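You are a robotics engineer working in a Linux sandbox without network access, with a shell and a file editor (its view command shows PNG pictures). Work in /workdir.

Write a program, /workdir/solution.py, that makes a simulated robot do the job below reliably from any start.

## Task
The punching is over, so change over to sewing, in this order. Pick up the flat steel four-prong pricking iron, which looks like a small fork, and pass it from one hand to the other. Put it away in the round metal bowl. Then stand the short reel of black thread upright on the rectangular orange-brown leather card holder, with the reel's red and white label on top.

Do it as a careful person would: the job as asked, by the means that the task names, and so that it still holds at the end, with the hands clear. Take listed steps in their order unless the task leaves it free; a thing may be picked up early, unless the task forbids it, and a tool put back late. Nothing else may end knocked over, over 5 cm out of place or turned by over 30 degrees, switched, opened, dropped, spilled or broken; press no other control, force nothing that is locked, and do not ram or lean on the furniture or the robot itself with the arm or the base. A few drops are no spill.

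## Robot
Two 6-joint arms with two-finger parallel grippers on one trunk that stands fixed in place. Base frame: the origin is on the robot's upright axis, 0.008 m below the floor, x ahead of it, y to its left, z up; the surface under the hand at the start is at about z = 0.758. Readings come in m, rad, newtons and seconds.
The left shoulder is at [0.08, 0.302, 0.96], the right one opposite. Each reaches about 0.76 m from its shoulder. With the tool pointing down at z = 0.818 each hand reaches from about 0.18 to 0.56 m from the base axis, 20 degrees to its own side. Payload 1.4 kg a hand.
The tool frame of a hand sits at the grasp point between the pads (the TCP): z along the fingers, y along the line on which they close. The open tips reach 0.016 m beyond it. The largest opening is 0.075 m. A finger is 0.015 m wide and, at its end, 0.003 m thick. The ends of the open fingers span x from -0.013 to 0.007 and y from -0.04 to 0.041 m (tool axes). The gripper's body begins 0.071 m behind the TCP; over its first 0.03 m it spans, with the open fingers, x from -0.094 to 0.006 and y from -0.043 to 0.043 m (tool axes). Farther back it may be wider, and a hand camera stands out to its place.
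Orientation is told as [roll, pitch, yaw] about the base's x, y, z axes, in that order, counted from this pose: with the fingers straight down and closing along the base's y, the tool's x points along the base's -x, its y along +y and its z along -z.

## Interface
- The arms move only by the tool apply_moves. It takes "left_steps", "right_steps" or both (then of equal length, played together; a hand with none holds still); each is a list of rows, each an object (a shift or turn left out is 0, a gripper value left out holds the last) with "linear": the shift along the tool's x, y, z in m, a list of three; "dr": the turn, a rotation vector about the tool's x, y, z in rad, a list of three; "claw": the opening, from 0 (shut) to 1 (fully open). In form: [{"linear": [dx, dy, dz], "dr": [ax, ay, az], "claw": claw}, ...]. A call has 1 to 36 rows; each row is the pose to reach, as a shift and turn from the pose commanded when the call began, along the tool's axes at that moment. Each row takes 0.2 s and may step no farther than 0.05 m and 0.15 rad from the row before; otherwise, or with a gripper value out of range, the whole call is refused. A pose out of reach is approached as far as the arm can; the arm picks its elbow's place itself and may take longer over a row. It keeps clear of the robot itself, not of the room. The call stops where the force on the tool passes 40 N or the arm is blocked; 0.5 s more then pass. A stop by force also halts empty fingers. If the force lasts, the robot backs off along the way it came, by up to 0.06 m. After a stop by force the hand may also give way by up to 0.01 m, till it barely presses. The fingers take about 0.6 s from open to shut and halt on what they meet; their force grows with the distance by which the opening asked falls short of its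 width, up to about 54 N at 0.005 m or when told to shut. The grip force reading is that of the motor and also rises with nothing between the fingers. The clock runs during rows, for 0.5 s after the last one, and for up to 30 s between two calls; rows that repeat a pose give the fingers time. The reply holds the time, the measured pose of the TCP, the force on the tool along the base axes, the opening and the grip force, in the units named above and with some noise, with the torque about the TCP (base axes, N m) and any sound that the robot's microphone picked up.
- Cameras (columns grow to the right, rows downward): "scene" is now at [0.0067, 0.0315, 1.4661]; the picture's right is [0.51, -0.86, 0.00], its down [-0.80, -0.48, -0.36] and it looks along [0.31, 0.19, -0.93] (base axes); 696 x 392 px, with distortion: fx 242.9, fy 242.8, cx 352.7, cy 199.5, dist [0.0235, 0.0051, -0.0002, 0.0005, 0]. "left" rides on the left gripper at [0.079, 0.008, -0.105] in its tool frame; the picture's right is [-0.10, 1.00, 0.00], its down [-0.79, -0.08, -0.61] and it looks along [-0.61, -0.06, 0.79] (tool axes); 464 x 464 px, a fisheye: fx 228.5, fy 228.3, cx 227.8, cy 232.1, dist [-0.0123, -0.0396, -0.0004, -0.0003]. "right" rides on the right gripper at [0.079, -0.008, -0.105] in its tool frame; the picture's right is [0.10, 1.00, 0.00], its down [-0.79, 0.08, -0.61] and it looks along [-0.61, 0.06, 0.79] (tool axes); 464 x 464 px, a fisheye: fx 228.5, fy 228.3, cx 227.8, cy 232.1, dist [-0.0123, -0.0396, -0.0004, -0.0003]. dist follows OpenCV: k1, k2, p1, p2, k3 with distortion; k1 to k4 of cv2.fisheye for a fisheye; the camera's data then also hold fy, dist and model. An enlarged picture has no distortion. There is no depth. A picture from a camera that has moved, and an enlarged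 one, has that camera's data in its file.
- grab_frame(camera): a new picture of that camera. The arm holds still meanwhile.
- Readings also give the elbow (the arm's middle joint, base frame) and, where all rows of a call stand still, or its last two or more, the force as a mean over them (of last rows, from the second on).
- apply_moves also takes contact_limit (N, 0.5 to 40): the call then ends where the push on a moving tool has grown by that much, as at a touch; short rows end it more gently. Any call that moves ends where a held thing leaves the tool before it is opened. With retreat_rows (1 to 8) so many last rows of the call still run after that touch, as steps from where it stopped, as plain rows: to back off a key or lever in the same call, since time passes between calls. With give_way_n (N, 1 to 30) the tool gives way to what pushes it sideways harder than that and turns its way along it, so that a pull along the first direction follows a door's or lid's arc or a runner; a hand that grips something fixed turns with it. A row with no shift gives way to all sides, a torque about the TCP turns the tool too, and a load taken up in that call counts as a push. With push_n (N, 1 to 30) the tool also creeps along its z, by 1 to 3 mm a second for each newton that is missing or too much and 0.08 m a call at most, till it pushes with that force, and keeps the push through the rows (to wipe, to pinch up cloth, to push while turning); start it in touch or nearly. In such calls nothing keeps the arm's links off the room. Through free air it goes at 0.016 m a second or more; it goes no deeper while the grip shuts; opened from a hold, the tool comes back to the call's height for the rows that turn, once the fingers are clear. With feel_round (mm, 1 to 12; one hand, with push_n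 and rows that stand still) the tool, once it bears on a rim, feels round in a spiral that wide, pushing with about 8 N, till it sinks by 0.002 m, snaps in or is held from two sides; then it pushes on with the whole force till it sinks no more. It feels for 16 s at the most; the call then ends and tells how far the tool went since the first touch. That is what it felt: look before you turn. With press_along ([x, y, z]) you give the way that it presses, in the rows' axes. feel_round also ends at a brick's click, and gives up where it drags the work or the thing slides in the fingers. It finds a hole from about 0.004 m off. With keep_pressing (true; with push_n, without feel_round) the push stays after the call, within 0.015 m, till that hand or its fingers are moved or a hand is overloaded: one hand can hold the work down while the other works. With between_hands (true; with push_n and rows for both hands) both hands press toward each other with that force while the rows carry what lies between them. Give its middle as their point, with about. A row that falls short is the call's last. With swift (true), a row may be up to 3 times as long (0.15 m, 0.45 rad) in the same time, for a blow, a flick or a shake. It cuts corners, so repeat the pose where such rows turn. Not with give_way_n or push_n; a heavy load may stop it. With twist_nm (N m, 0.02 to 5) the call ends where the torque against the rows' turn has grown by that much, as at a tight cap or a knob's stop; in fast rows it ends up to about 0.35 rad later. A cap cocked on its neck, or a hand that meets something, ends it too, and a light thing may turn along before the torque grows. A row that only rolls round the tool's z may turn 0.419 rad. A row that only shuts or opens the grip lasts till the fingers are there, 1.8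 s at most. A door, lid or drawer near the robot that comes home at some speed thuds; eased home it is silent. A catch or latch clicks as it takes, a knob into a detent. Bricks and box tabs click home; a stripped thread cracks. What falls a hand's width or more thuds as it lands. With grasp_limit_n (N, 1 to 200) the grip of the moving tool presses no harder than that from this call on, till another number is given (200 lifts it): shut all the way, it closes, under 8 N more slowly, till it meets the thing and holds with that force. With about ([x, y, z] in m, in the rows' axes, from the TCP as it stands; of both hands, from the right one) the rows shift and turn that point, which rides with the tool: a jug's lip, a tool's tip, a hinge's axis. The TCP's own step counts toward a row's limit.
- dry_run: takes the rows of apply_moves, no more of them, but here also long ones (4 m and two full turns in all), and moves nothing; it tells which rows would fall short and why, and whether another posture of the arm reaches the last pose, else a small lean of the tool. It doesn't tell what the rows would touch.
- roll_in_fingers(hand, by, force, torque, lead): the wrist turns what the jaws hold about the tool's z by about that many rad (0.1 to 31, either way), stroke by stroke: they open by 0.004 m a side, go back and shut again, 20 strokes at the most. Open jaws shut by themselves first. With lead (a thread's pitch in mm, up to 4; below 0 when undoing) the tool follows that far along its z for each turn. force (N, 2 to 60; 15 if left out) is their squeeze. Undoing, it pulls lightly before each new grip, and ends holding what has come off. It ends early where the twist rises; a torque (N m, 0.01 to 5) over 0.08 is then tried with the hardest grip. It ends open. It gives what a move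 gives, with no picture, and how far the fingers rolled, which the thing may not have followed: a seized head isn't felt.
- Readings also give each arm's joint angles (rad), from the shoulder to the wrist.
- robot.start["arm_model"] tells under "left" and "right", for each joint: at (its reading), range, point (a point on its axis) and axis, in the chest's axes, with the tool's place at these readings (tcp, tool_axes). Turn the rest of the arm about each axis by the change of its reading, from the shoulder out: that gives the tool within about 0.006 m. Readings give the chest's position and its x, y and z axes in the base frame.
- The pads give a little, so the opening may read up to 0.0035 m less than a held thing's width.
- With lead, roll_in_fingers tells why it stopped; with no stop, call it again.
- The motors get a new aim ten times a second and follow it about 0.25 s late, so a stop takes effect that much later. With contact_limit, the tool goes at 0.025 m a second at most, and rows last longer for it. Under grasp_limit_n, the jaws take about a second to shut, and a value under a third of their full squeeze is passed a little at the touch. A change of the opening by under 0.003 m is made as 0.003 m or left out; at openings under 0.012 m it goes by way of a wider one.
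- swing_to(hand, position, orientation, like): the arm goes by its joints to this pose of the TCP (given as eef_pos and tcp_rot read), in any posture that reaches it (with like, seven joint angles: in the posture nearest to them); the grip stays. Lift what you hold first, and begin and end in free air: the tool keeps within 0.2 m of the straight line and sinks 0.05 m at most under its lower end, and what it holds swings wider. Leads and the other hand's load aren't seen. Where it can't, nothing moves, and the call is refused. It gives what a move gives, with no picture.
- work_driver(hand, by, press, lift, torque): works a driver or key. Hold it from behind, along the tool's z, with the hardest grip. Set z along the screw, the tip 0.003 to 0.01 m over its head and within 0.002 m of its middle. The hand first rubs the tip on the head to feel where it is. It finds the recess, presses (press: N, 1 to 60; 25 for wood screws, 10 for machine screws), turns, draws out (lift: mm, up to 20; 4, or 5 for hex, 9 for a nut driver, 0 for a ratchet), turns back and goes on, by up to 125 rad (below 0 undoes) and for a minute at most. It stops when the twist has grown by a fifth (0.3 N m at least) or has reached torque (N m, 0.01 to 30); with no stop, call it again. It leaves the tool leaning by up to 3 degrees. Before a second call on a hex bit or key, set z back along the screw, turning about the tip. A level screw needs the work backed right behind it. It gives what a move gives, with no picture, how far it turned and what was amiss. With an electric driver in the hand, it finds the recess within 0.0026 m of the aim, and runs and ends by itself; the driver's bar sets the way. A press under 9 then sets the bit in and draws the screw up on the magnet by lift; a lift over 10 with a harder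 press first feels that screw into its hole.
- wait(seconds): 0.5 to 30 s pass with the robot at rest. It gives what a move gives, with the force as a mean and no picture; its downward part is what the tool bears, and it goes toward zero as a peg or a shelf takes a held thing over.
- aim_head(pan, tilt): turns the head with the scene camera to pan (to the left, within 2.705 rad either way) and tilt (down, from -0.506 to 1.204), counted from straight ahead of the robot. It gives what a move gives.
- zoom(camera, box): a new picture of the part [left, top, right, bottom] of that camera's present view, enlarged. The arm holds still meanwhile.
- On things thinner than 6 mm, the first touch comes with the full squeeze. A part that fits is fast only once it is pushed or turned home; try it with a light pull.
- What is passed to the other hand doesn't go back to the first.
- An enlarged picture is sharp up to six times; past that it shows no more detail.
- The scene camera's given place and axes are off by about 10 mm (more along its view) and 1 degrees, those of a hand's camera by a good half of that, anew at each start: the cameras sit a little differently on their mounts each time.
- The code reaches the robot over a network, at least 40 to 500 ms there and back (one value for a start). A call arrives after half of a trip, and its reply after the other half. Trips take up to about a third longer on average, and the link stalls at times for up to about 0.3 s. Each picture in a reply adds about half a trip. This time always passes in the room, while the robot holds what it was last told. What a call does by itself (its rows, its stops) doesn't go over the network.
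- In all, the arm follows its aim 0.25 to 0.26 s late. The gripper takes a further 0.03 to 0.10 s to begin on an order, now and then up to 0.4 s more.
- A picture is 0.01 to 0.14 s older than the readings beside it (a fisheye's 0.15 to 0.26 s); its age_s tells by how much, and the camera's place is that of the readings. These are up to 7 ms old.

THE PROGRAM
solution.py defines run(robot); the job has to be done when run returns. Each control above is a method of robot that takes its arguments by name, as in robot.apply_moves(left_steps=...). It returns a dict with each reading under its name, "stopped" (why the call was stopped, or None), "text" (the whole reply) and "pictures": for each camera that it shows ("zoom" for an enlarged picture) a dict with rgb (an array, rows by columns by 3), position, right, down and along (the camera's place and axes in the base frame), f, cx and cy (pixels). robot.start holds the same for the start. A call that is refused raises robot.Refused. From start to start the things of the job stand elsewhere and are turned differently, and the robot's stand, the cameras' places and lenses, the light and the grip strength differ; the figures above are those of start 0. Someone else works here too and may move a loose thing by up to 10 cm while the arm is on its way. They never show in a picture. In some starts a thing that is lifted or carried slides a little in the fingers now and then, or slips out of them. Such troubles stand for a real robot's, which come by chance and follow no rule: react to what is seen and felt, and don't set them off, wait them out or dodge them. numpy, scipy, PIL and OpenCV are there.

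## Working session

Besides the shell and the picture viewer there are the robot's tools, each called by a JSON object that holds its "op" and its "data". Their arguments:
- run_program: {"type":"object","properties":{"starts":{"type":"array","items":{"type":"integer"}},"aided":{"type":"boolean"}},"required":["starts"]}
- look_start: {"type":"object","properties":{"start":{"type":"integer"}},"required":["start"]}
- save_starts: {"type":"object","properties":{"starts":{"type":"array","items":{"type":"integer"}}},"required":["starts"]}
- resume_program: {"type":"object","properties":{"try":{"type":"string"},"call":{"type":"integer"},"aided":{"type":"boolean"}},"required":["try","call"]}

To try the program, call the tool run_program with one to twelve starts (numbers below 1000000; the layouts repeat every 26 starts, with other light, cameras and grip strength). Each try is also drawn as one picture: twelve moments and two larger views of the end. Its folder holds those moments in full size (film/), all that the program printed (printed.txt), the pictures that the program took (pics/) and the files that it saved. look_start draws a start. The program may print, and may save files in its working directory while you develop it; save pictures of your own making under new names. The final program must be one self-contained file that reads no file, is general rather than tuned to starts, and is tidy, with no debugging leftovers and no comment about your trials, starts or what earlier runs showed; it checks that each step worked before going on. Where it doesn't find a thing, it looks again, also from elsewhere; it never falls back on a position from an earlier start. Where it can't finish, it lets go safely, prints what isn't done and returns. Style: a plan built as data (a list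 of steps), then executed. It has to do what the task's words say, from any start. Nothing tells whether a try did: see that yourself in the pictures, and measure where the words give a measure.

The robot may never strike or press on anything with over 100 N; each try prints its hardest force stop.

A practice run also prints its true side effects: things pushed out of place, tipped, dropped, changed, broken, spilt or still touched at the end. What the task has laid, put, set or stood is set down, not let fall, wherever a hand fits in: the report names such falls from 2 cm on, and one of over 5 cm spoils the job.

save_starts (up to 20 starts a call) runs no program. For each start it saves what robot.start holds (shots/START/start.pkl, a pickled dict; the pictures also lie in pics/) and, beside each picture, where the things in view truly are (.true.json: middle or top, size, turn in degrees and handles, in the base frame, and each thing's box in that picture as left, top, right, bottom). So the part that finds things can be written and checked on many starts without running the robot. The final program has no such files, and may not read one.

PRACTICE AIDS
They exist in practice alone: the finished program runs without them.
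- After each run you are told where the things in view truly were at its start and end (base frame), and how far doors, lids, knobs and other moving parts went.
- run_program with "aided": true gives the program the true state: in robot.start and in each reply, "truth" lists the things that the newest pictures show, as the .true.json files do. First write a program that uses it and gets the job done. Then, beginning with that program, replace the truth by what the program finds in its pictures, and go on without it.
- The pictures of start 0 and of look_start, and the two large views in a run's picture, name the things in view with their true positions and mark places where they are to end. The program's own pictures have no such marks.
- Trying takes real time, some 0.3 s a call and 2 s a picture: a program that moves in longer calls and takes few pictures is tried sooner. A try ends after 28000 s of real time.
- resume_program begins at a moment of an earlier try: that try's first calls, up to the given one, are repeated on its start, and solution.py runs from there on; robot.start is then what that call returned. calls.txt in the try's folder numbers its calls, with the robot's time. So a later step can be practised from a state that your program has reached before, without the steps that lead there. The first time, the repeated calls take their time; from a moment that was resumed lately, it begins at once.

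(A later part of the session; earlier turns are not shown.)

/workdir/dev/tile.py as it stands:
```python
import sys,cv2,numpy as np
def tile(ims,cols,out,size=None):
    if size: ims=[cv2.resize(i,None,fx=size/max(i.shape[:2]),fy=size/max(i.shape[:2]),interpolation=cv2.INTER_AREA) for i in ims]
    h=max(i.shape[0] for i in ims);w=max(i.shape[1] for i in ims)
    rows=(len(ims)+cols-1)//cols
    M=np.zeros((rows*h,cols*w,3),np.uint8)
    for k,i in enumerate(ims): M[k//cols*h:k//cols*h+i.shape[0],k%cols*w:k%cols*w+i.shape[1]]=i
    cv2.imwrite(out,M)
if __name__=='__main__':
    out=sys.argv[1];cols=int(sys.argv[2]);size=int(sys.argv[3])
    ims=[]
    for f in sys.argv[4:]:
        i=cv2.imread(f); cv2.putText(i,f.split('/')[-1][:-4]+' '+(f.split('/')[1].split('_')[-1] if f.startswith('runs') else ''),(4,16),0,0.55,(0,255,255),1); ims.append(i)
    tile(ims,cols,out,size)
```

```bash
cd /workdir && cat src/c_job.py; cat dev/spy.py dev/show.py dev/lib.py; ls runs
```

```text
# ---------------------------------------------------------------- the job

Kind = namedtuple("Kind", "find height radius")
KINDS = {"iron": Kind(find_iron, IRON_THICKNESS, IRON_LENGTH / 2),
         "bowl": Kind(find_bowl, BOWL_HEIGHT, BOWL_RADIUS),
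         "reel": Kind(find_reel, REEL_HEIGHT, REEL_RADIUS),
         "holder": Kind(find_holder, HOLDER_HEIGHT, np.linalg.norm(HOLDER_HALF))}

# What a hand holds: the thing's point and axis in the tool's frame, and the opening at which it was taken.
Load = namedtuple("Load", "hand name point axis width")

TIP_SEAT = np.array([0.001, 0.0, FINGER_END - IRON_THICKNESS])  # where the iron's top lies when pinched off the table
PAD_SEAT = np.array([-0.003, 0.0, 0.0])  # the middle of the pads
HOVER = 0.08


class Setback(Exception):
    """A step did not work."""


class Job:
    def __init__(self, robot):
        self.rig = Rig(robot)
        self.table = NOMINAL_TABLE
        self.things = {}
        self.load = None
        self.iron_hand = None  # set once the iron has been passed

    # ---- room to move

    def clearance(self, pose, opening, ignore=None):
        """The hand's least distance from the table, the bowl and the reel; fingers may go down to the table."""
        parts = [pose.p + part @ pose.R.T for part in hand_parts(opening)]
        points = np.vstack(parts)
        room = np.vstack(parts[2:])[:, 2].min() - self.table
        for name in {"bowl", "reel"} - {ignore}:
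            offsets = points - self.things[name].point
            beside = np.linalg.norm(offsets[:, :2], axis=1) - KINDS[name].radius
            room = min(room, np.maximum(beside, offsets[:, 2]).min())
        return room

    def strain(self, hand, pose, opening, ignore=None):
        """A cost that grows near the arm's limits and near things; from 100 on the pose will not do."""
        slack = min(self.rig.arms[hand].slack(raised(pose, height)) for height in (0.0, 0.02))
        room = self.clearance(pose, opening, ignore) if slack > 0.03 else 0.0
        if room < 0.004:
            return 100.0
        return 30 * max(0.3 - slack, 0) ** 2 + 6000 * max(0.028 - room, 0) ** 2

    def above(self, hand, pose, height):
        """The pose raised, and drawn in as far as the arm's reach asks for."""
        arm, pose = self.rig.arms[hand], raised(pose, height)
        poses = [Pose(pose.p - back * heading(arm.bearing(pose.p)), pose.R) for back in np.arange(0, 0.08, 0.003)]
        return next((p for p in poses if arm.slack(p) > 0.05), pose)

    def rise(self, hand, height):
        pose = self.rig.pose(hand)
        if pose.p[2] < self.table + height - 0.012:
            self.rig.reach({hand: self.above(hand, pose, self.table + height - pose.p[2])}, 0.012, pace=0.7)

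    def travel(self, hand, goal):
        """Go to a pose, over the things if it is far."""
        now = self.rig.pose(hand)
        if np.linalg.norm((goal.p - now.p)[:2]) > 0.025 or Rotation.from_matrix(now.R.T @ goal.R).magnitude() > 0.2:
            self.rise(hand, HOVER + FINGER_END)
        self.rig.reach({hand: goal}, 0.015, pace=0.7 if self.load else 1.0)

    def park(self):
        """Take the empty hands out to the sides."""
        goals = {hand: Pose(np.array([0.27, 0.43 * SIDE[hand], 0.98]), attitude(0.0))
                 for hand in HANDS if not self.load or self.load.hand != hand}
        goals = {hand: goal for hand, goal in goals.items() if np.linalg.norm(goal.p - self.rig.pose(hand).p) > 0.03}
        for hand in goals:
            self.rise(hand, HOVER + FINGER_END)
        if goals:
            self.rig.reach(goals, 0.03)

    # ---- looking

    def hand_view(self, hand):
        view, pose = self.rig.picture(hand), self.rig.pose(hand)
        rows, columns = np.indices(view.clear.shape)
        view.clear[np.hypot(rows - rows.mean(), columns - columns.mean()) > 0.48 * len(rows)] = 0
        for part in hand_parts(self.rig.opening(hand))[:3]:
            blank_out(view, pose.p + part @ pose.R.T)
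        return view

    def load_points(self):
        """Points round the held thing, in the tool's frame."""
        name, point, axis = self.load[1:4]
        ends, radius = ((-IRON_LENGTH / 2, IRON_LENGTH / 2), 0.007) if name == "iron" else ((-REEL_HEIGHT, 0.0), REEL_RADIUS)
        across = np.array([[0.0, 1.0, 0.0], unit(np.cross(axis, [0.0, 1.0, 0.0]))])
        return np.vstack([point + end * axis + radius * ring(8) @ across for end in np.linspace(*ends, 4)])

    def glance(self, hand, name):
        """Look for a thing with a hand's camera, where it was and then round about."""
        view, pose = self.hand_view(hand), self.rig.pose(hand)
        if self.load and self.load.hand == hand:
            blank_out(view, pose.p + self.load_points() @ pose.R.T)
        kind, near = KINDS[name], self.things[name].point
        seen = kind.find(view, near, kind.radius + 0.15)
        if seen:
            self.things[name] = seen = kind.find(view, seen.point, kind.radius + 0.035) or seen
        return seen

    def head_view(self, overview, middle, half):
        corners = [middle + np.array([*(np.array(signs) * half), 0.0]) for signs in itertools.product((-1, 1), repeat=2)]
        pixels = np.clip(overview.project(corners), 0, overview.rgb.shape[1::-1])
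        return self.rig.enlarged("scene", [*pixels.min(axis=0), *pixels.max(axis=0)])

    def from_afar(self, view, name, middle, half):
        """A thing in a distant view, put at its height above the table, since its size tells little there."""
        height = self.table + KINDS[name].height
        seen = KINDS[name].find(view, np.array([*middle[:2], height]), half)
        if seen:
            sight = seen.point - view.origin
            return seen._replace(point=view.origin + sight * (height - view.origin[2]) / sight[2])

    def survey(self, names):
        """Find things anywhere on the table: with the head, in several directions, then with the hands."""
        missing = set(names)
        self.park()
        for pan in (0.0, 0.3, -0.3):
            self.rig.reading = self.rig.robot.aim_head(pan=pan, tilt=1.05)
            overview = self.rig.picture("scene")
            areas = [(np.array([0.47, y + pan / 2, self.table]), (0.29, 0.29)) for y in (-0.15, 0.2)]
            views = [self.head_view(overview, *area) for area in areas]
            for name in sorted(missing):
                seen = best_of(filter(None, [self.from_afar(v, name, *area) for v, area in zip(views, areas)]), 0)
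                if seen:
                    self.things[name] = seen
                    missing.remove(name)
            if not missing:
                return
        raise Setback("cannot find the " + " or the ".join(sorted(missing)))

    def close_in(self, hand, name, plan, heights):
        """Come down over a thing in stages, looking at each. Gives the planned pose after the last look."""
        for _ in range(5):
            goal = plan()
            self.travel(hand, self.above(hand, goal, heights[0]))
            for height in (*heights[1:], None):
                if not self.glance(hand, name):
                    self.survey([name])
                    break
                self.table = self.things[name].point[2] - KINDS[name].height
                earlier, goal = goal, plan()
                if (np.linalg.norm((goal.p - earlier.p)[:2]) > (0.025 if height else 0.012)
                        or Rotation.from_matrix(earlier.R.T @ goal.R).magnitude() > 0.3):
                    break
                if height is None:
                    return goal
                self.rig.approach(hand, self.above(hand, goal, height), within=0.003)
        raise Setback(f"the hand does not come to rest over the {name}")

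    def easiest(self, hand, options, opening, ignore=None):
        """Of (cost, pose) pairs, the pair that is best with its strain added."""
        return min(((cost + self.strain(hand, pose, opening, ignore), pose) for cost, pose in options),
                   key=lambda option: option[0])

    def check_load(self):
        load = self.load
        if self.rig.opening(load.hand) < 0.5 * load.width:
            self.load = None
            raise Setback(f"the {load.name} has slipped out of the {load.hand} hand")

    # ---- steps

    def calibrate_cameras(self):
        pending = list(HANDS)
        for yaw, lean in ((0.0, 1.2), (-0.4, 1.3), (0.4, 1.3)):
            self.rig.move({hand: Pose(np.array([0.42, 0.33 * SIDE[hand], 1.0]), attitude(yaw * SIDE[hand], lean))
                           for hand in pending})
            self.rig.play({hand: [{"claw": 1.0}] * 2 for hand in pending})
            for hand in list(pending):
                view = self.rig.enlarged(hand, [140, 100, 320, 280])
                shift = find_camera_shift(view, self.rig.pose(hand), self.rig.opening(hand))
                if shift is not None:
                    self.rig.camera_shift[hand] = shift
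                    pending.remove(hand)
            if not pending:
                return

    def find_things(self):
        self.survey(KINDS)

    def iron_grasp(self, hand):
        """Cost and pose to pinch the iron's handle; before the pass, a long end is left free toward the camera."""
        iron, options = self.things["iron"], []
        for way, offset, cost in ((-iron.axis, 0.037, 0.0), (iron.axis, 0.010, 0.3)):
            target = iron.point + (0.0 if self.iron_hand else offset) * way
            for lean, roll in itertools.product(np.arange(-0.15, 0.6, 0.05), (0.0, -0.12, 0.12, -0.24, 0.24)):
                pose = placing(TIP_SEAT, target, attitude(np.arctan2(way[1], way[0]), lean, roll))
                options.append((cost + 3 * abs(lean) + 8 * abs(roll), pose))
        return self.easiest(hand, options, 0.034)

    def pick_iron(self):
        if self.load:
            return
        rig = self.rig
        hand = self.iron_hand or "right"
        rig.grip(hand, 0.034)
        goal = self.close_in(hand, "iron", lambda: self.iron_grasp(hand)[1], (HOVER, 0.03))
        rig.approach(hand, raised(goal, 0.008))
        if not rig.lower_to_touch(hand, goal.p[2] - 0.03):
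            raise Setback("the fingers do not meet the table")
        pose = rig.pose(hand)
        self.table = (pose.p + np.vstack(hand_parts(rig.opening(hand))) @ pose.R.T)[:, 2].min()
        near = np.array([*self.things["iron"].point[:2], self.table + IRON_THICKNESS])
        iron = find_iron(self.hand_view(hand), near, 0.09, by_size=False)
        if not iron:
            raise Setback("the iron is not between the fingers")
        width = rig.grip(hand, 0.0, grasp_limit_n=200)
        if not 0.003 < width < 0.016:
            raise Setback("the fingers have missed the iron")
        self.load = Load(hand, "iron", (iron.point - pose.p) @ pose.R * [1, 0, 1], unit(iron.axis @ pose.R * [1, 0, 1]), width)
        self.rise(hand, HOVER + FINGER_END)
        self.check_load()

    def meeting(self, giver, spot, yaw):
        """Poses of the giving and the taking hand, and the way in which the taker closes in."""
        load, side = self.load, -SIDE[giver]
        free = load.axis * np.sign(load.axis[0])
        held = turn("y", -np.arctan2(free[2], free[0]))
        frame = attitude(yaw, 0.0, 0.7 * side)
        along = max((TIP_SEAT - load.point) @ free + 0.042, 0.0)
        give = placing(load.point + along * free + IRON_THICKNESS / 2 * held[:, 2], spot, frame @ held.T)
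        take = placing(PAD_SEAT + 0.002 * UP, spot, frame @ turn("x", side * np.pi / 2) @ turn("y", -0.44))
        return give, take, -side * frame[:, 1]

    def pass_iron(self):
        rig, giver = self.rig, self.load.hand
        taker = HANDS[1 - HANDS.index(giver)]
        give, take, inward = self.meeting(giver, np.array([0.37, 0.0, self.table + 0.09]), 0.0)
        rig.grip(taker, 0.036)
        self.travel(giver, give)
        self.travel(taker, Pose(take.p - 0.09 * inward, take.R))
        self.check_load()
        now = rig.pose(giver)
        take = Pose(now.p + now.R @ give.R.T @ (take.p - give.p), take.R)
        self.probe("offer", giver); self.probe("offer", taker)
        rig.approach(taker, Pose(take.p - 0.04 * inward, take.R), inward)
        self.probe("near", giver); self.probe("near", taker)
        rig.approach(taker, take, inward)
        self.probe("in", giver); self.probe("in", taker)
        width = rig.grip(taker, 0.0, grasp_limit_n=200)
        self.probe("shut", giver); self.probe("shut", taker)
        give, take = rig.pose(giver), rig.pose(taker)
        load = self.load
        self.load = Load(taker, "iron", (give.p + give.R @ load.point - take.p) @ take.R * [1, 0, 1],
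                         unit(give.R @ load.axis @ take.R * [1, 0, 1]), width)
        self.iron_hand = taker
        rig.grip(giver, 0.026)
        self.probe("open", giver)
        rig.reach({giver: Pose(give.p + give.R @ [-0.01, 0.0, -0.05], give.R)}, 0.012, pace=0.6)
        self.probe("away", giver)
        self.park()

    def bowl_pose(self, hand):
        load, rim, options = self.load, self.things["bowl"].point, []
        ahead = self.rig.arms[hand].bearing(rim)
        for aside, lean in itertools.product((0.0, -0.3, 0.3, -0.6, 0.6), np.arange(0.0, 0.75, 0.03)):
            R = attitude(ahead + aside, lean)
            axis = R @ load.axis
            pose = placing(load.point, rim + 0.02 * axis[2] * axis * [1, 1, 0] - 0.003 * UP, R)
            options.append((abs(aside) + lean + 8 * abs(abs(axis[2]) - 0.22), pose))
        return self.easiest(hand, options, 0.025, "bowl")

    def stow_iron(self):
        rig, hand = self.rig, self.load.hand
        goal = self.close_in(hand, "bowl", lambda: self.bowl_pose(hand)[1], (0.06, 0.03))
        rig.approach(hand, goal)
        self.probe("in bowl", hand)
        rig.grip(hand, 0.024)
        self.probe("released", hand)
        self.load = None
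        self.rise(hand, 0.11)
        rig.grip(hand, FULL_OPENING)
        self.probe("up", hand)

    def reel_pose(self, hand, top, lean, seat=PAD_SEAT):
        ahead = self.rig.arms[hand].bearing(top)
        options = [(0.5 * abs(aside), placing(seat, top, attitude(ahead + aside, lean)))
                   for aside in np.arange(-1.2, 1.21, 0.15)]
        return self.easiest(hand, options, 0.066, "reel")

    def holder_pose(self, hand, lean, seat=PAD_SEAT):
        holder = self.things["holder"]
        inward = -heading(self.rig.arms[hand].bearing(holder.point))
        options = [(80 * short, self.reel_pose(hand, holder.point + short * inward + REEL_HEIGHT * UP, lean, seat))
                   for short in (0.0, 0.008, 0.016)]
        return min(((extra + cost, pose) for extra, (cost, pose) in options), key=lambda option: option[0])

    def pick_reel(self):
        rig = self.rig
        self.survey(["reel", "holder", "bowl"])
        _, hand, lean = min((self.reel_pose(hand, self.things["reel"].point, lean)[0] + self.holder_pose(hand, lean)[0]
                             + 2 * abs(lean - 0.4), hand, lean) for hand in HANDS for lean in np.arange(0.1, 0.85, 0.06))
        rig.grip(hand, 0.066)
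        goal = self.close_in(hand, "reel", lambda: self.reel_pose(hand, self.things["reel"].point, lean)[1], (HOVER, 0.035))
        rig.approach(hand, goal)
        self.glance(hand, "reel")
        width = rig.grip(hand, 0.0, grasp_limit_n=30)
        reel, pose = self.glance(hand, "reel"), rig.pose(hand)
        self.load = Load(hand, "reel", (reel.point - pose.p) @ pose.R, UP @ pose.R, width)
        self.rise(hand, 0.09)
        self.check_load()

    def stand_reel(self):
        rig, load = self.rig, self.load
        hand, lean = load.hand, np.arcsin(-load.axis[0])
        goal = self.close_in(hand, "holder", lambda: self.holder_pose(hand, lean, load.point)[1], (0.06, 0.03))
        rig.approach(hand, raised(goal, 0.01))
        rig.lower_to_touch(hand, goal.p[2] - 0.03)
        self.probe("touch", hand)
        rig.grip(hand, 0.066)
        self.load = None
        self.rise(hand, 0.11)
        self.glance(hand, "reel")
        self.survey(["reel", "holder", "bowl"])


def run(robot):
    job = Job(robot)
    for step in (Job.calibrate_cameras, Job.find_things, Job.pick_iron, Job.pass_iron, Job.stow_iron, Job.pick_reel, Job.stand_reel):
        step(job)


# ======== practice-only logging wrapper
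import pickle as _pk, traceback as _tb
_N={'four-prong pricking iron':'iron','thread reel':'reel','metal bowl':'bowl','leather card holder':'holder'}
_T={}; _OUT=[]; _EV=[]
def _say(*a): _OUT.append('[%d] '%(len(SPY.log)-1)+' '.join(str(x) for x in a))
def _mm(v): return (np.asarray(v)*1e3).round(1).tolist()
class _Spy:
    def __init__(s,r):
        s._r=r; s.start=r.start; s.Refused=r.Refused; s.log=[('start',{},r.start)]
    def __getattr__(s,n):
        f=getattr(s._r,n)
        def g(**k):
            try: o=f(**k)
            except s.Refused as e: _say('REFUSED',n,e); raise
            s.log.append((n,k,o))
            t=o.get('truth') or []
            if o.get('pictures'):
                for x in (t['things'] if isinstance(t,dict) else t):
                    if 'centre' in x and x['name'] in _N: _T[_N[x['name']]]=dict(x,at=len(s.log)-1)
            if o.get('stopped'): _say('STOPPED',o['stopped'])
            ex=[l for l in o['text'].split('\n') if not l.startswith(('left_','right_','time','chest','head','left joints','right joints','taken','stopped')) and 'of its own' not in l]
            if ex: _say('TEXT',ex)
            return o
        return g
def _top(n): return np.array([*_T[n]['centre'][:2],_T[n]['foot_top_z'][1]])
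def _wrap(cls,name,after):
    if not hasattr(cls,name): return
    f=getattr(cls,name)
    def g(self,*a,**k):
        r=f(self,*a,**k)
        try: after(self,r,*a,**k)
        except Exception: _say('spy error',_tb.format_exc()[-300:])
        return r
    setattr(cls,name,g)
def _gl(j,r,hand,name,*a,**k):
    p=j.rig.pose(hand)
    _say('glance',hand,name,'MISS' if r is None else ('at',_mm(r.point),'local',_mm((r.point-p.p)@p.R),'score',round(float(r.score),2)),('err',_mm(r.point-_top(name))) if r is not None and name in _T else '')
def _probe(j,tag,hand):
    j.hand_view(hand); _state(j,tag)
def _state(j,tag):
    l=j.load; n=l.name if l else 'iron'; s=''
    if l:
        p=j.rig.pose(l.hand); a=p.R@l.axis
        s=('believe',_mm(p.p+p.R@l.point),round(np.degrees(np.arctan2(a[1],a[0]))),round(np.degrees(np.arcsin(a[2]))),'local',_mm(l.point))
    _say(tag,'w',[j.rig.opening(h) for h in HANDS],s,('true',n,_T[n]['centre'],_T[n]['yaw'],_T[n]['tilt'],_T[n]['foot_top_z'],_T[n]['at']) if n in _T else '')
Job.probe=_probe
_wrap(Job,'glance',_gl)
_wrap(Job,'hand_view',lambda j,r,hand,*a,**k:_EV.append((len(SPY.log)-1,hand,dict(table=j.table,things={n:tuple(s) for n,s in j.things.items()},load=tuple(j.load) if j.load else None,shift=dict(j.rig.camera_shift),reading={k:v for k,v in j.rig.reading.items() if k!='pictures'}))))
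_wrap(Job,'survey',lambda j,r,names,*a,**k:_say('survey',{n:(_mm(j.things[n].point-(_top(n) if n in _T else 0)),round(float(j.things[n].score),2)) for n in names}))
_wrap(Rig,'lower_to_touch',lambda g,r,hand,*a,**k:_say('touch',r,_mm(g.pose(hand).p),g.reading[hand+'_force']))
_wrap(Rig,'grip',lambda g,r,hand,w,**k:_say('grip',hand,w,'->',r,g.reading[hand+'_finger_force']) if w==0 else None)
_wrap(Rig,'approach',lambda g,r,hand,goal,*a,**k:_say('  approach off',_mm(g.pose(hand).p-goal.p)) if np.linalg.norm(g.pose(hand).p-goal.p)>0.004 else None)
def _step(f):
    def g(j):
        _say('==',f.__name__,j.rig.reading['time'])
        try: f(j)
        except Setback as e: _say('SETBACK',e); raise
        finally:
            if f.__name__=='calibrate_cameras': _say({h:_mm(j.rig.camera_shift[h]) for h in HANDS})
            elif j.load: _state(j,'  end')
    return g
if 'PLAN' in globals(): PLAN=[s._replace(do=_step(s.do)) for s in PLAN]
_run=run
def run(robot):
    global SPY
    SPY=_Spy(robot)
    try: _run(SPY)
    except Exception: print(_tb.format_exc()); raise
    finally:
        _pk.dump(SPY.log,open('log.pkl','wb')); _pk.dump(_EV,open('ev.pkl','wb')); open('trace.txt','w').write('\n'.join(_OUT).replace("'",'')+'\n')
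# usage: show.py run_dir cols size idx idx ...   (pictures by log index) ; or  show.py run_dir list a b
import pickle,cv2,numpy as np,sys
sys.path.insert(0,'/workdir/dev')
from tile import tile
L=pickle.load(open(sys.argv[1]+'/log.pkl','rb'))
if sys.argv[2]=='list':
    for i in range(int(sys.argv[3]),min(len(L),int(sys.argv[4]))):
        n,k,o=L[i]
        if n=='apply_moves':
            for h in('left','right'):
                if h+'_steps' in k:
                    r=k[h+'_steps'][-1]
                    print(i,o['time'],h[0],len(k[h+'_steps']),np.round(np.array(r.get('linear',0))*1e3,1),round(r.get('claw',-1),2),o[h+'_eef_pos'],o[h+'_tcp_rot'],o[h+'_force'],o[h+'_width'],o['stopped'] or '')
        else: print(i,n,k)
else:
    ims=[]
    for i in map(int,sys.argv[4:]):
        p=list(L[i][2]['pictures'].values())[0]; im=p['rgb'][:,:,::-1].copy(); cv2.putText(im,f"{i} {L[i][1].get('camera')}",(4,16),0,0.55,(0,255,255),1); ims.append(im)
    tile(ims,int(sys.argv[2]),'/workdir/dev/v.png',int(sys.argv[3]))
import pickle,cv2,json,sys,glob,time,numpy as np
sys.path.insert(0,'/workdir/dev')
from tile import tile
for f in sorted(glob.glob('/workdir/src/*.py')): exec(compile(open(f).read(),f,'exec'))
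np.set_printoptions(precision=1,suppress=True,linewidth=220)
def things(t):
    t=t['things'] if isinstance(t,dict) else t
    N={'four-prong pricking iron':'iron','thread reel':'reel','metal bowl':'bowl','leather card holder':'holder'}
    return {N[x['name']]:x for x in t if 'centre' in x and x['name'] in N}
def shot(s):
    d=pickle.load(open(f'/workdir/shots/{s}/start.pkl','rb')); th={}
    for c in ['scene','left','right']: th.update(things(json.load(open(f'/workdir/shots/{s}/pics/000_{c}.true.json'))))
    return d,th
def top(x): return np.array([*x['centre'][:2],x['foot_top_z'][1]])
def pose_of(o,h): return Pose(np.array(o[h+'_eef_pos']),turn('xyz',o[h+'_tcp_rot'])@POINTING_DOWN)
def load(d): return pickle.load(open(d+'/log.pkl','rb'))
003_start0
004_start1
004_start2
004_start3
004_start4
005_start1
006_start1
007_start1
008_start1
008_start2
```

```bash
cd /workdir && cat runs/008_start1/trace.txt; echo; cat runs/008_start2/trace.txt; ls runs/008_start1 runs/008_start1/film; cat shots/0/pics/000_scene.true.json | head -120
```

```text
[9] survey {iron: ([-11.7, 3.1, 8.5], 0.98), bowl: ([-10.8, -0.4, 8.0], 0.81), reel: ([-8.5, 1.9, 9.0], 1.0), holder: ([-14.5, 1.8, 9.0], 1.0)}
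[12] glance right iron (at, [320.1, -176.0, 750.3], local, [-0.9, 10.5, 101.4], score, 0.98) (err, [1.1, 4.0, -0.7])
[15] glance right iron (at, [320.9, -176.7, 746.3], local, [11.3, -1.2, 46.9], score, 0.97) (err, [1.9, 3.3, -4.7])
[20] touch True [332.4, -180.4, 761.2] [-1.5, 0.1, 6.0]
[22] grip right 0.0 -> 0.0051 58.9
[28] offer w [0.0359, 0.0051] (believe, [399.3, -5.5, 844.4], -1, 1, local, [14.9, -0.0, 11.5]) (true, iron, [0.402, -0.011, 0.84], -180.0, 39, [0.833, 0.847], 28)
[29] offer w [0.0359, 0.0051] (believe, [399.3, -5.5, 844.4], -1, 1, local, [14.9, -0.0, 11.5]) (true, iron, [0.402, -0.011, 0.84], -180.0, 39, [0.833, 0.847], 29)
[33] near w [0.0359, 0.0051] (believe, [399.3, -5.5, 844.4], -1, 1, local, [14.9, -0.0, 11.5]) (true, iron, [0.402, -0.011, 0.84], -180.0, 39, [0.833, 0.847], 33)
[34] near w [0.0359, 0.0051] (believe, [399.3, -5.5, 844.4], -1, 1, local, [14.9, -0.0, 11.5]) (true, iron, [0.402, -0.011, 0.84], -180.0, 39, [0.833, 0.847], 34)
[40] in w [0.0359, 0.0051] (believe, [403.0, -15.2, 834.5], 0, 2, local, [14.9, -0.0, 11.5]) (true, iron, [0.403, -0.017, 0.833], -179.0, 38, [0.826, 0.839], 40)
[41] in w [0.0359, 0.0051] (believe, [403.0, -15.2, 834.5], 0, 2, local, [14.9, -0.0, 11.5]) (true, iron, [0.401, -0.015, 0.834], -179.0, 38, [0.827, 0.842], 41)
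[42] grip left 0.0 -> 0.0035 58.9
[43] shut w [0.0035, 0.0051] (believe, [398.6, -7.1, 839.1], 0, 1, local, [14.9, -0.0, 11.5]) (true, iron, [0.402, -0.013, 0.834], -179.0, 39, [0.827, 0.841], 43)
[44] shut w [0.0035, 0.0051] (believe, [398.6, -7.1, 839.1], 0, 1, local, [14.9, -0.0, 11.5]) (true, iron, [0.402, -0.013, 0.834], -179.0, 39, [0.827, 0.841], 44)
[46] open w [0.0035, 0.0261] (believe, [398.1, -15.6, 850.0], -1, 2, local, [-27.7, 0.0, 14.9]) (true, iron, [0.401, -0.013, 0.834], -179.0, 40, [0.827, 0.841], 46)
[48] away w [0.0035, 0.0261] (believe, [398.1, -15.6, 850.0], -1, 2, local, [-27.7, 0.0, 14.9]) (true, iron, [0.401, -0.013, 0.834], -179.0, 40, [0.827, 0.841], 48)
[51] glance left bowl (at, [444.6, 125.8, 790.9], local, [-37.2, 1.1, 77.8], score, 0.77) (err, [1.6, -8.2, 2.9])
[55] glance left bowl (at, [444.2, 126.6, 789.2], local, [-23.9, 0.2, 43.7], score, 0.75) (err, [1.2, -7.4, 1.2])
[62] in bowl w [0.0035, 0.0261] (believe, [441.3, 127.8, 788.3], -24, -12, local, [-27.7, 0.0, 14.9]) (true, iron, [0.437, 0.135, 0.781], 157.0, 91, [0.762, 0.8], 62)
[64] released w [0.0238, 0.0261] (believe, [440.3, 128.0, 789.8], -24, -12, local, [-27.7, 0.0, 14.9]) (true, iron, [0.428, 0.139, 0.777], 153.0, 87, [0.75, 0.803], 64)
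[68] up w [0.0745, 0.0261]  (true, iron, [0.427, 0.14, 0.776], 154.0, 87, [0.75, 0.803], 68)
[73] survey {reel: ([-5.2, 1.7, 2.2], 1.0), holder: ([-9.4, 1.2, 2.2], 1.0), bowl: ([-6.5, 1.3, 1.2], 0.81)}
[76] glance right reel (at, [355.8, -0.4, 786.8], local, [13.6, 7.2, 71.1], score, 1.0) (err, [-1.2, 10.6, 10.8])
[80] glance right reel (at, [355.8, -0.6, 784.0], local, [11.3, -0.9, 32.5], score, 1.0) (err, [-1.2, 10.4, 8.0])
[83] glance right reel (at, [357.5, 0.1, 780.6], local, [-2.7, -1.0, 3.5], score, 1.0) (err, [0.5, 11.1, 4.6])
[84] grip right 0.0 -> 0.0324 27.0
[85] glance right reel MISS 

[9] survey {iron: ([11.2, -0.4, -0.5], 0.98), bowl: ([16.5, 1.3, -1.0], 0.78), reel: ([15.2, 1.8, 0.0], 1.0), holder: ([13.2, -0.2, 0.0], 1.0)}
[12] glance right iron (at, [380.2, -147.9, 756.8], local, [4.8, 14.1, 95.5], score, 0.98) (err, [-1.8, 7.1, -3.2])
[15] glance right iron (at, [377.1, -149.2, 756.0], local, [14.8, 1.9, 43.3], score, 0.96) (err, [-4.9, 5.8, -4.0])
[20] touch True [379.7, -139.9, 771.0] [-0.6, -0.6, 5.7]
[22] grip right 0.0 -> 0.0052 55.0
[28] offer w [0.036, 0.0052] (believe, [400.7, -1.5, 847.4], 0, 0, local, [13.3, -0.0, 11.6]) (true, iron, [0.401, -0.004, 0.838], -177.0, 38, [0.829, 0.847], 28)
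[29] offer w [0.036, 0.0052] (believe, [400.7, -1.5, 847.4], 0, 0, local, [13.3, -0.0, 11.6]) (true, iron, [0.401, -0.004, 0.838], -177.0, 38, [0.829, 0.847], 29)
[34] near w [0.036, 0.0052] (believe, [400.7, -1.5, 847.4], 0, 0, local, [13.3, -0.0, 11.6]) (true, iron, [0.401, -0.004, 0.838], -177.0, 38, [0.829, 0.847], 34)
[35] near w [0.036, 0.0052] (believe, [400.7, -1.5, 847.4], 0, 0, local, [13.3, -0.0, 11.6]) (true, iron, [0.401, -0.004, 0.838], -177.0, 38, [0.829, 0.847], 35)
[38] in w [0.036, 0.0052] (believe, [400.6, -1.5, 847.4], 0, 0, local, [13.3, -0.0, 11.6]) (true, iron, [0.401, -0.004, 0.838], -177.0, 38, [0.829, 0.847], 38)
[39] in w [0.036, 0.0052] (believe, [400.6, -1.5, 847.4], 0, 0, local, [13.3, -0.0, 11.6]) (true, iron, [0.401, -0.004, 0.838], -177.0, 38, [0.829, 0.847], 39)
[40] grip left 0.0 -> 0.0038 54.8
[41] shut w [0.0038, 0.0052] (believe, [401.5, -1.0, 847.2], 0, 1, local, [13.3, -0.0, 11.6]) (true, iron, [0.402, -0.004, 0.838], -176.0, 39, [0.829, 0.847], 41)
[42] shut w [0.0038, 0.0052] (believe, [401.5, -1.0, 847.2], 0, 1, local, [13.3, -0.0, 11.6]) (true, iron, [0.402, -0.004, 0.838], -176.0, 39, [0.829, 0.847], 42)
[44] open w [0.0035, 0.0264] (believe, [402.2, -4.4, 851.7], 0, 1, local, [-27.5, 0.0, 14.2]) (true, iron, [0.403, -0.003, 0.838], -175.0, 41, [0.829, 0.847], 44)
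[46] away w [0.0035, 0.0264] (believe, [402.2, -4.4, 851.7], 0, 1, local, [-27.5, 0.0, 14.2]) (true, iron, [0.403, -0.003, 0.838], -175.0, 41, [0.829, 0.847], 46)
[49] glance left bowl (at, [418.7, 238.5, 797.9], local, [-12.0, -3.0, 62.8], score, 0.74) (err, [2.7, -1.5, 0.9])
[52] glance left bowl (at, [417.1, 236.3, 797.7], local, [-26.5, -3.8, 40.6], score, 0.75) (err, [1.1, -3.7, 0.7])
[57] in bowl w [0.0035, 0.0264] (believe, [412.6, 237.3, 796.7], -10, -13, local, [-27.5, 0.0, 14.2]) (true, iron, [0.406, 0.24, 0.791], 170.0, 90, [0.775, 0.806], 57)
[59] released w [0.0235, 0.0264] (believe, [411.9, 237.4, 797.5], -10, -13, local, [-27.5, 0.0, 14.2]) (true, iron, [0.402, 0.243, 0.785], 171.0, 94, [0.759, 0.811], 59)
[63] up w [0.0748, 0.0264]  (true, iron, [0.402, 0.243, 0.785], 171.0, 94, [0.759, 0.811], 63)
[68] survey {reel: ([14.4, 1.4, 1.7], 1.0), holder: ([12.3, -0.0, 1.7], 1.0), bowl: ([15.4, 0.2, 0.7], 0.77)}
[71] glance left reel (at, [344.4, 61.8, 792.6], local, [25.4, -18.7, 70.3], score, 1.0) (err, [0.4, -10.2, 7.6])
[74] glance left reel (at, [341.9, 62.1, 788.4], local, [13.8, -1.1, 34.6], score, 1.0) (err, [-2.1, -9.9, 3.4])
[77] glance left reel (at, [341.3, 61.7, 787.9], local, [-1.7, -0.4, 1.0], score, 1.0) (err, [-2.7, -10.3, 2.9])
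[78] grip left 0.0 -> 0.0322 27.8
[79] glance left reel MISS 
runs/008_start1:
calls.txt
ev.pkl
film
film.png
log.pkl
pics
printed.txt
solution.py
trace.txt

runs/008_start1/film:
00_0s.png
01_11s.png
02_19s.png
03_29s.png
04_42s.png
05_58s.png
06_74s.png
07_90s.png
08_102s.png
09_113s.png
10_123s.png
11_137s.png
{"time_s": 0.0, "things": [{"name": "four-prong pricking iron", "centre": [0.346, -0.059, 0.76], "size": [0.105, 0.014, 0.005], "yaw": -89.0, "tilt": 0, "foot_top_z": [0.758, 0.763], "box": [423, 201, 456, 221]}, {"name": "metal bowl", "top": [0.361, 0.365, 0.759], "size": [0.044, 0.044], "yaw": -109.0}, {"name": "thread reel", "centre": [0.374, 0.146, 0.773], "size": [0.034, 0.034, 0.03], "yaw": -28.0, "tilt": 0, "foot_top_z": [0.758, 0.788], "box": [379, 162, 391, 176]}, {"name": "leather card holder", "centre": [0.486, 0.102, 0.759], "size": [0.105, 0.076, 0.003], "yaw": -155.0, "tilt": 0, "foot_top_z": [0.758, 0.761], "box": [400, 137, 425, 168]}, {"name": "metal bowl", "centre": [0.361, 0.365, 0.779], "size": [0.115, 0.112, 0.041], "yaw": -109.0, "tilt": 0, "foot_top_z": [0.758, 0.799], "box": [305, 121, 342, 153]}, {"name": "double-sided tape roll", "centre": [0.596, 0.547, 0.766], "size": [0.102, 0.102, 0.015], "yaw": -84.0, "tilt": 0, "foot_top_z": [0.759, 0.774]}, {"name": "lining cloth", "centre": [0.668, 0.441, 0.764], "corners": [[0.83, 0.478, 0.764], [0.489, 0.607, 0.758], [0.475, 0.448, 0.758], [0.755, 0.267, 0.759]], "top_z": 0.779, "own_corners": [[0.489, 0.607, 0.758], [0.475, 0.448, 0.758], [0.755, 0.267, 0.759], [0.83, 0.478, 0.764]], "lies_open": 1.0, "box": [306, 44, 406, 110]}, {"name": "clear ruler", "centre": [0.678, 0.31, 0.76], "size": [0.312, 0.03, 0.002], "yaw": 156.0, "tilt": 2, "foot_top_z": [0.758, 0.762], "box": [349, 67, 421, 110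]}]}
```

View /workdir/start0/pics/000_scene.png

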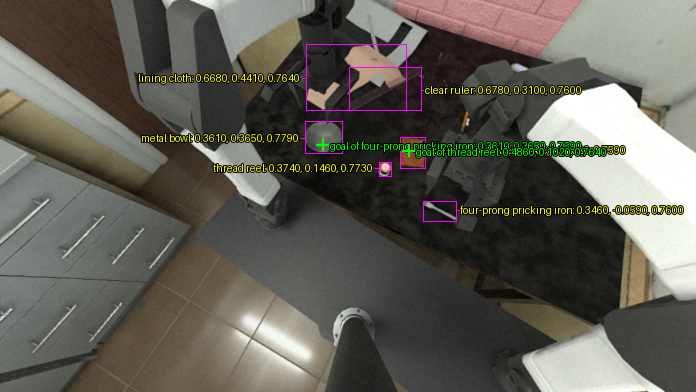

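```bash
cd /workdir && python dev/show.py runs/008_start1 4 464 28 29 33 34 40 41 43 44 46 48 55 64
```

```text
(no output)
```

View /workdir/dev/v.png

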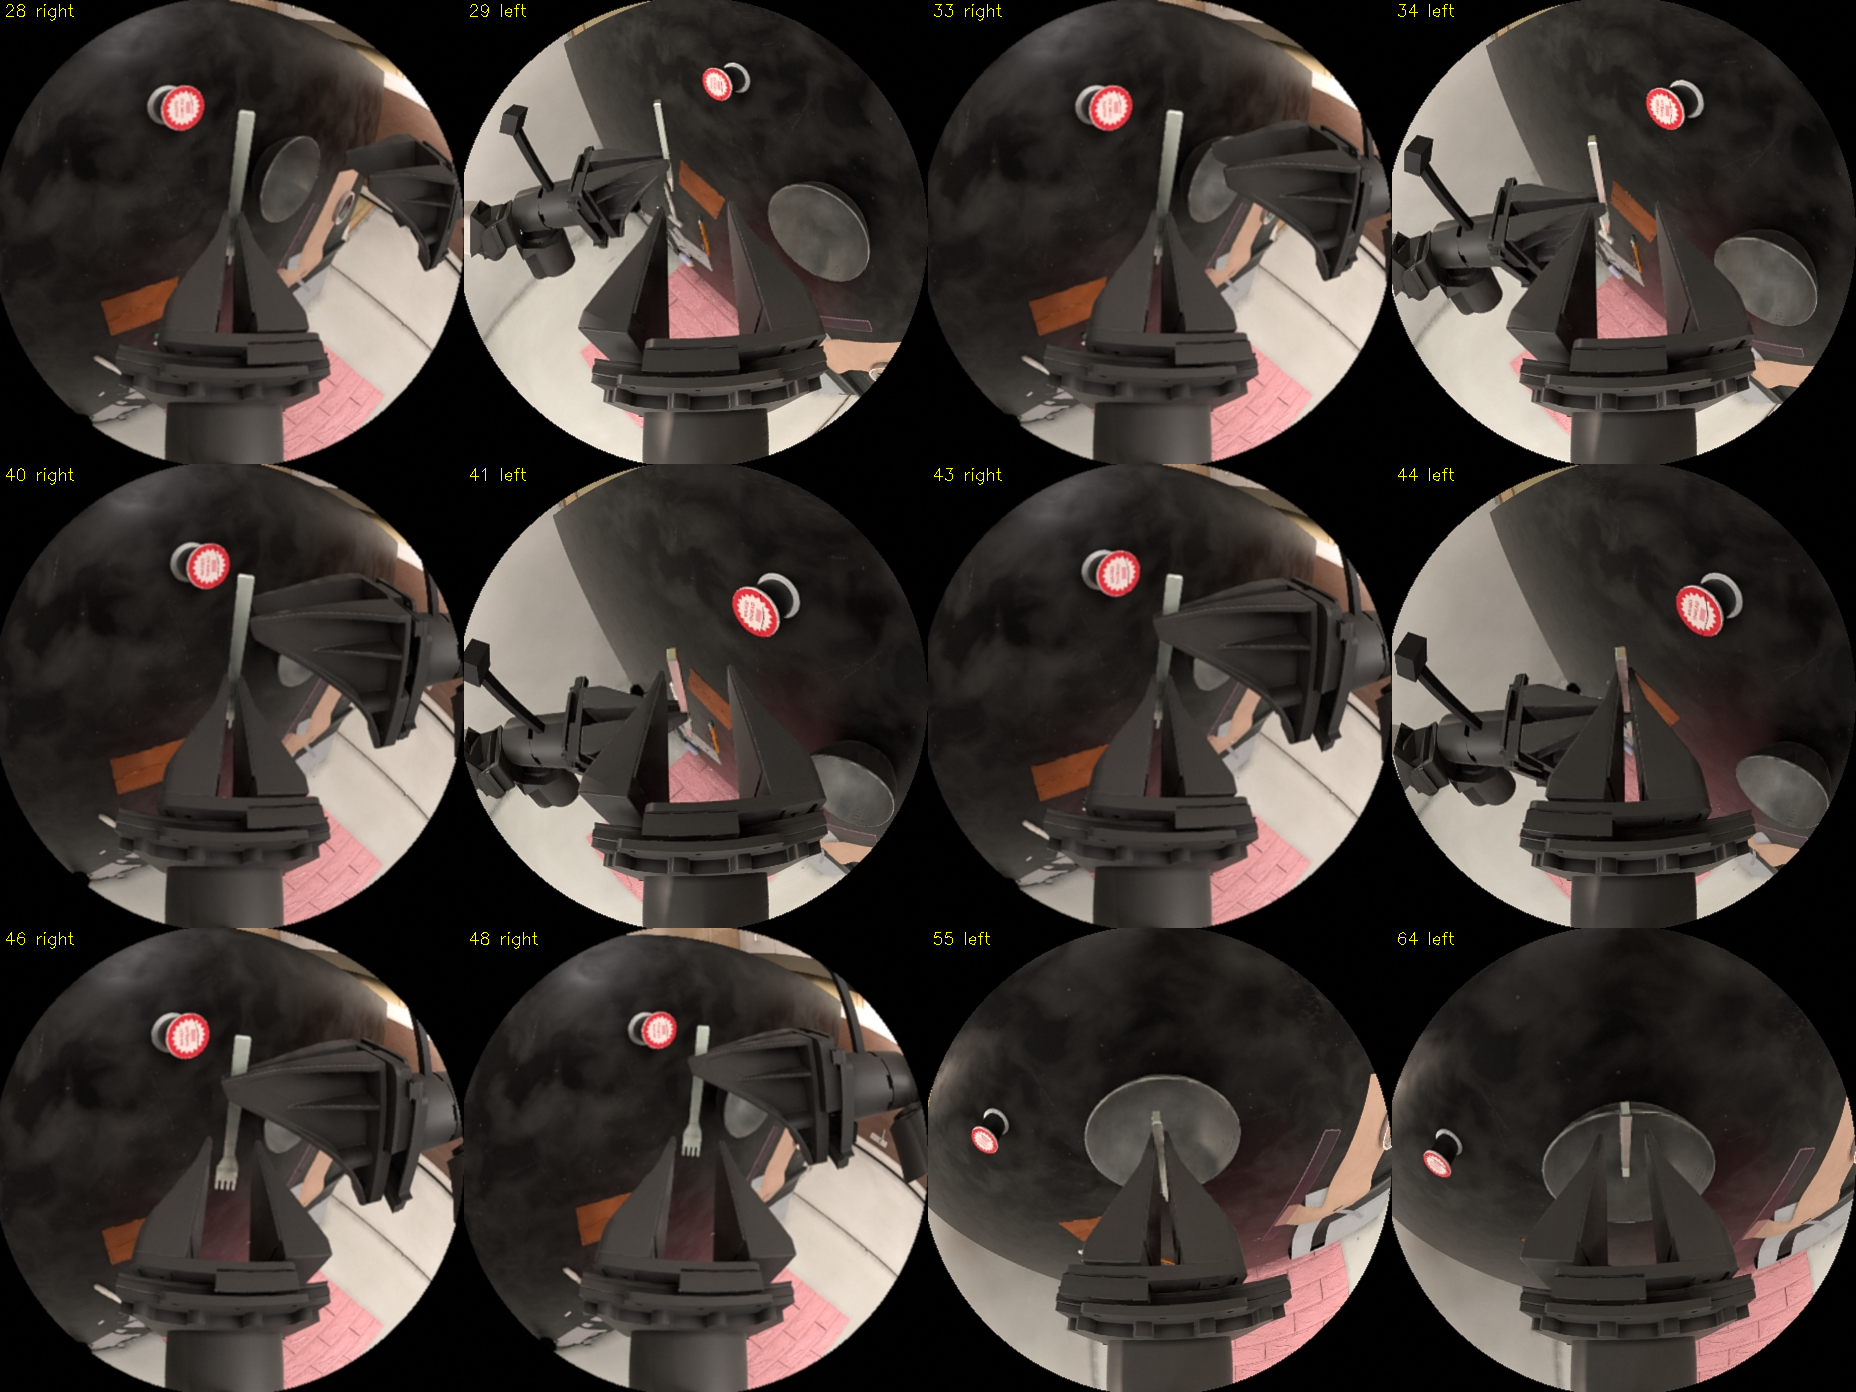

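```bash
cd /workdir && python dev/show.py runs/008_start1 4 464 68 80 83 85 && cp dev/v.png dev/v1.png && python dev/show.py runs/008_start2 4 464 63 74 77 79 && python -c "
import cv2,numpy as np
cv2.imwrite('dev/v.png',np.vstack([cv2.imread('dev/v1.png'),cv2.imread('dev/v.png')]))"; cat dev/tile.py; cat runs/008_start1/printed.txt | tail -20
```

```text
import sys,cv2,numpy as np
def tile(ims,cols,out,size=None):
    if size: ims=[cv2.resize(i,None,fx=size/max(i.shape[:2]),fy=size/max(i.shape[:2]),interpolation=cv2.INTER_AREA) for i in ims]
    h=max(i.shape[0] for i in ims);w=max(i.shape[1] for i in ims)
    rows=(len(ims)+cols-1)//cols
    M=np.zeros((rows*h,cols*w,3),np.uint8)
    for k,i in enumerate(ims): M[k//cols*h:k//cols*h+i.shape[0],k%cols*w:k%cols*w+i.shape[1]]=i
    cv2.imwrite(out,M)
if __name__=='__main__':
    out=sys.argv[1];cols=int(sys.argv[2]);size=int(sys.argv[3])
    ims=[]
    for f in sys.argv[4:]:
        i=cv2.imread(f); cv2.putText(i,f.split('/')[-1][:-4]+' '+(f.split('/')[1].split('_')[-1] if f.startswith('runs') else ''),(4,16),0,0.55,(0,255,255),1); ims.append(i)
    tile(ims,cols,out,size)
  File "solution.py", line 784, in pick_reel
    self.load = Load(hand, "reel", (reel.point - pose.p) @ pose.R, UP @ pose.R, width)
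                                    ^^^^^^^^^^
AttributeError: 'NoneType' object has no attribute 'point'

Traceback (most recent call last):
  File "solution.py", line 874, in run
    try: _run(SPY)
         ~~~~^^^^^
  File "solution.py", line 805, in run
    step(job)
    ~~~~^^^^^
  File "solution.py", line 784, in pick_reel
    self.load = Load(hand, "reel", (reel.point - pose.p) @ pose.R, UP @ pose.R, width)
                                    ^^^^^^^^^^
AttributeError: 'NoneType' object has no attribute 'point'
```

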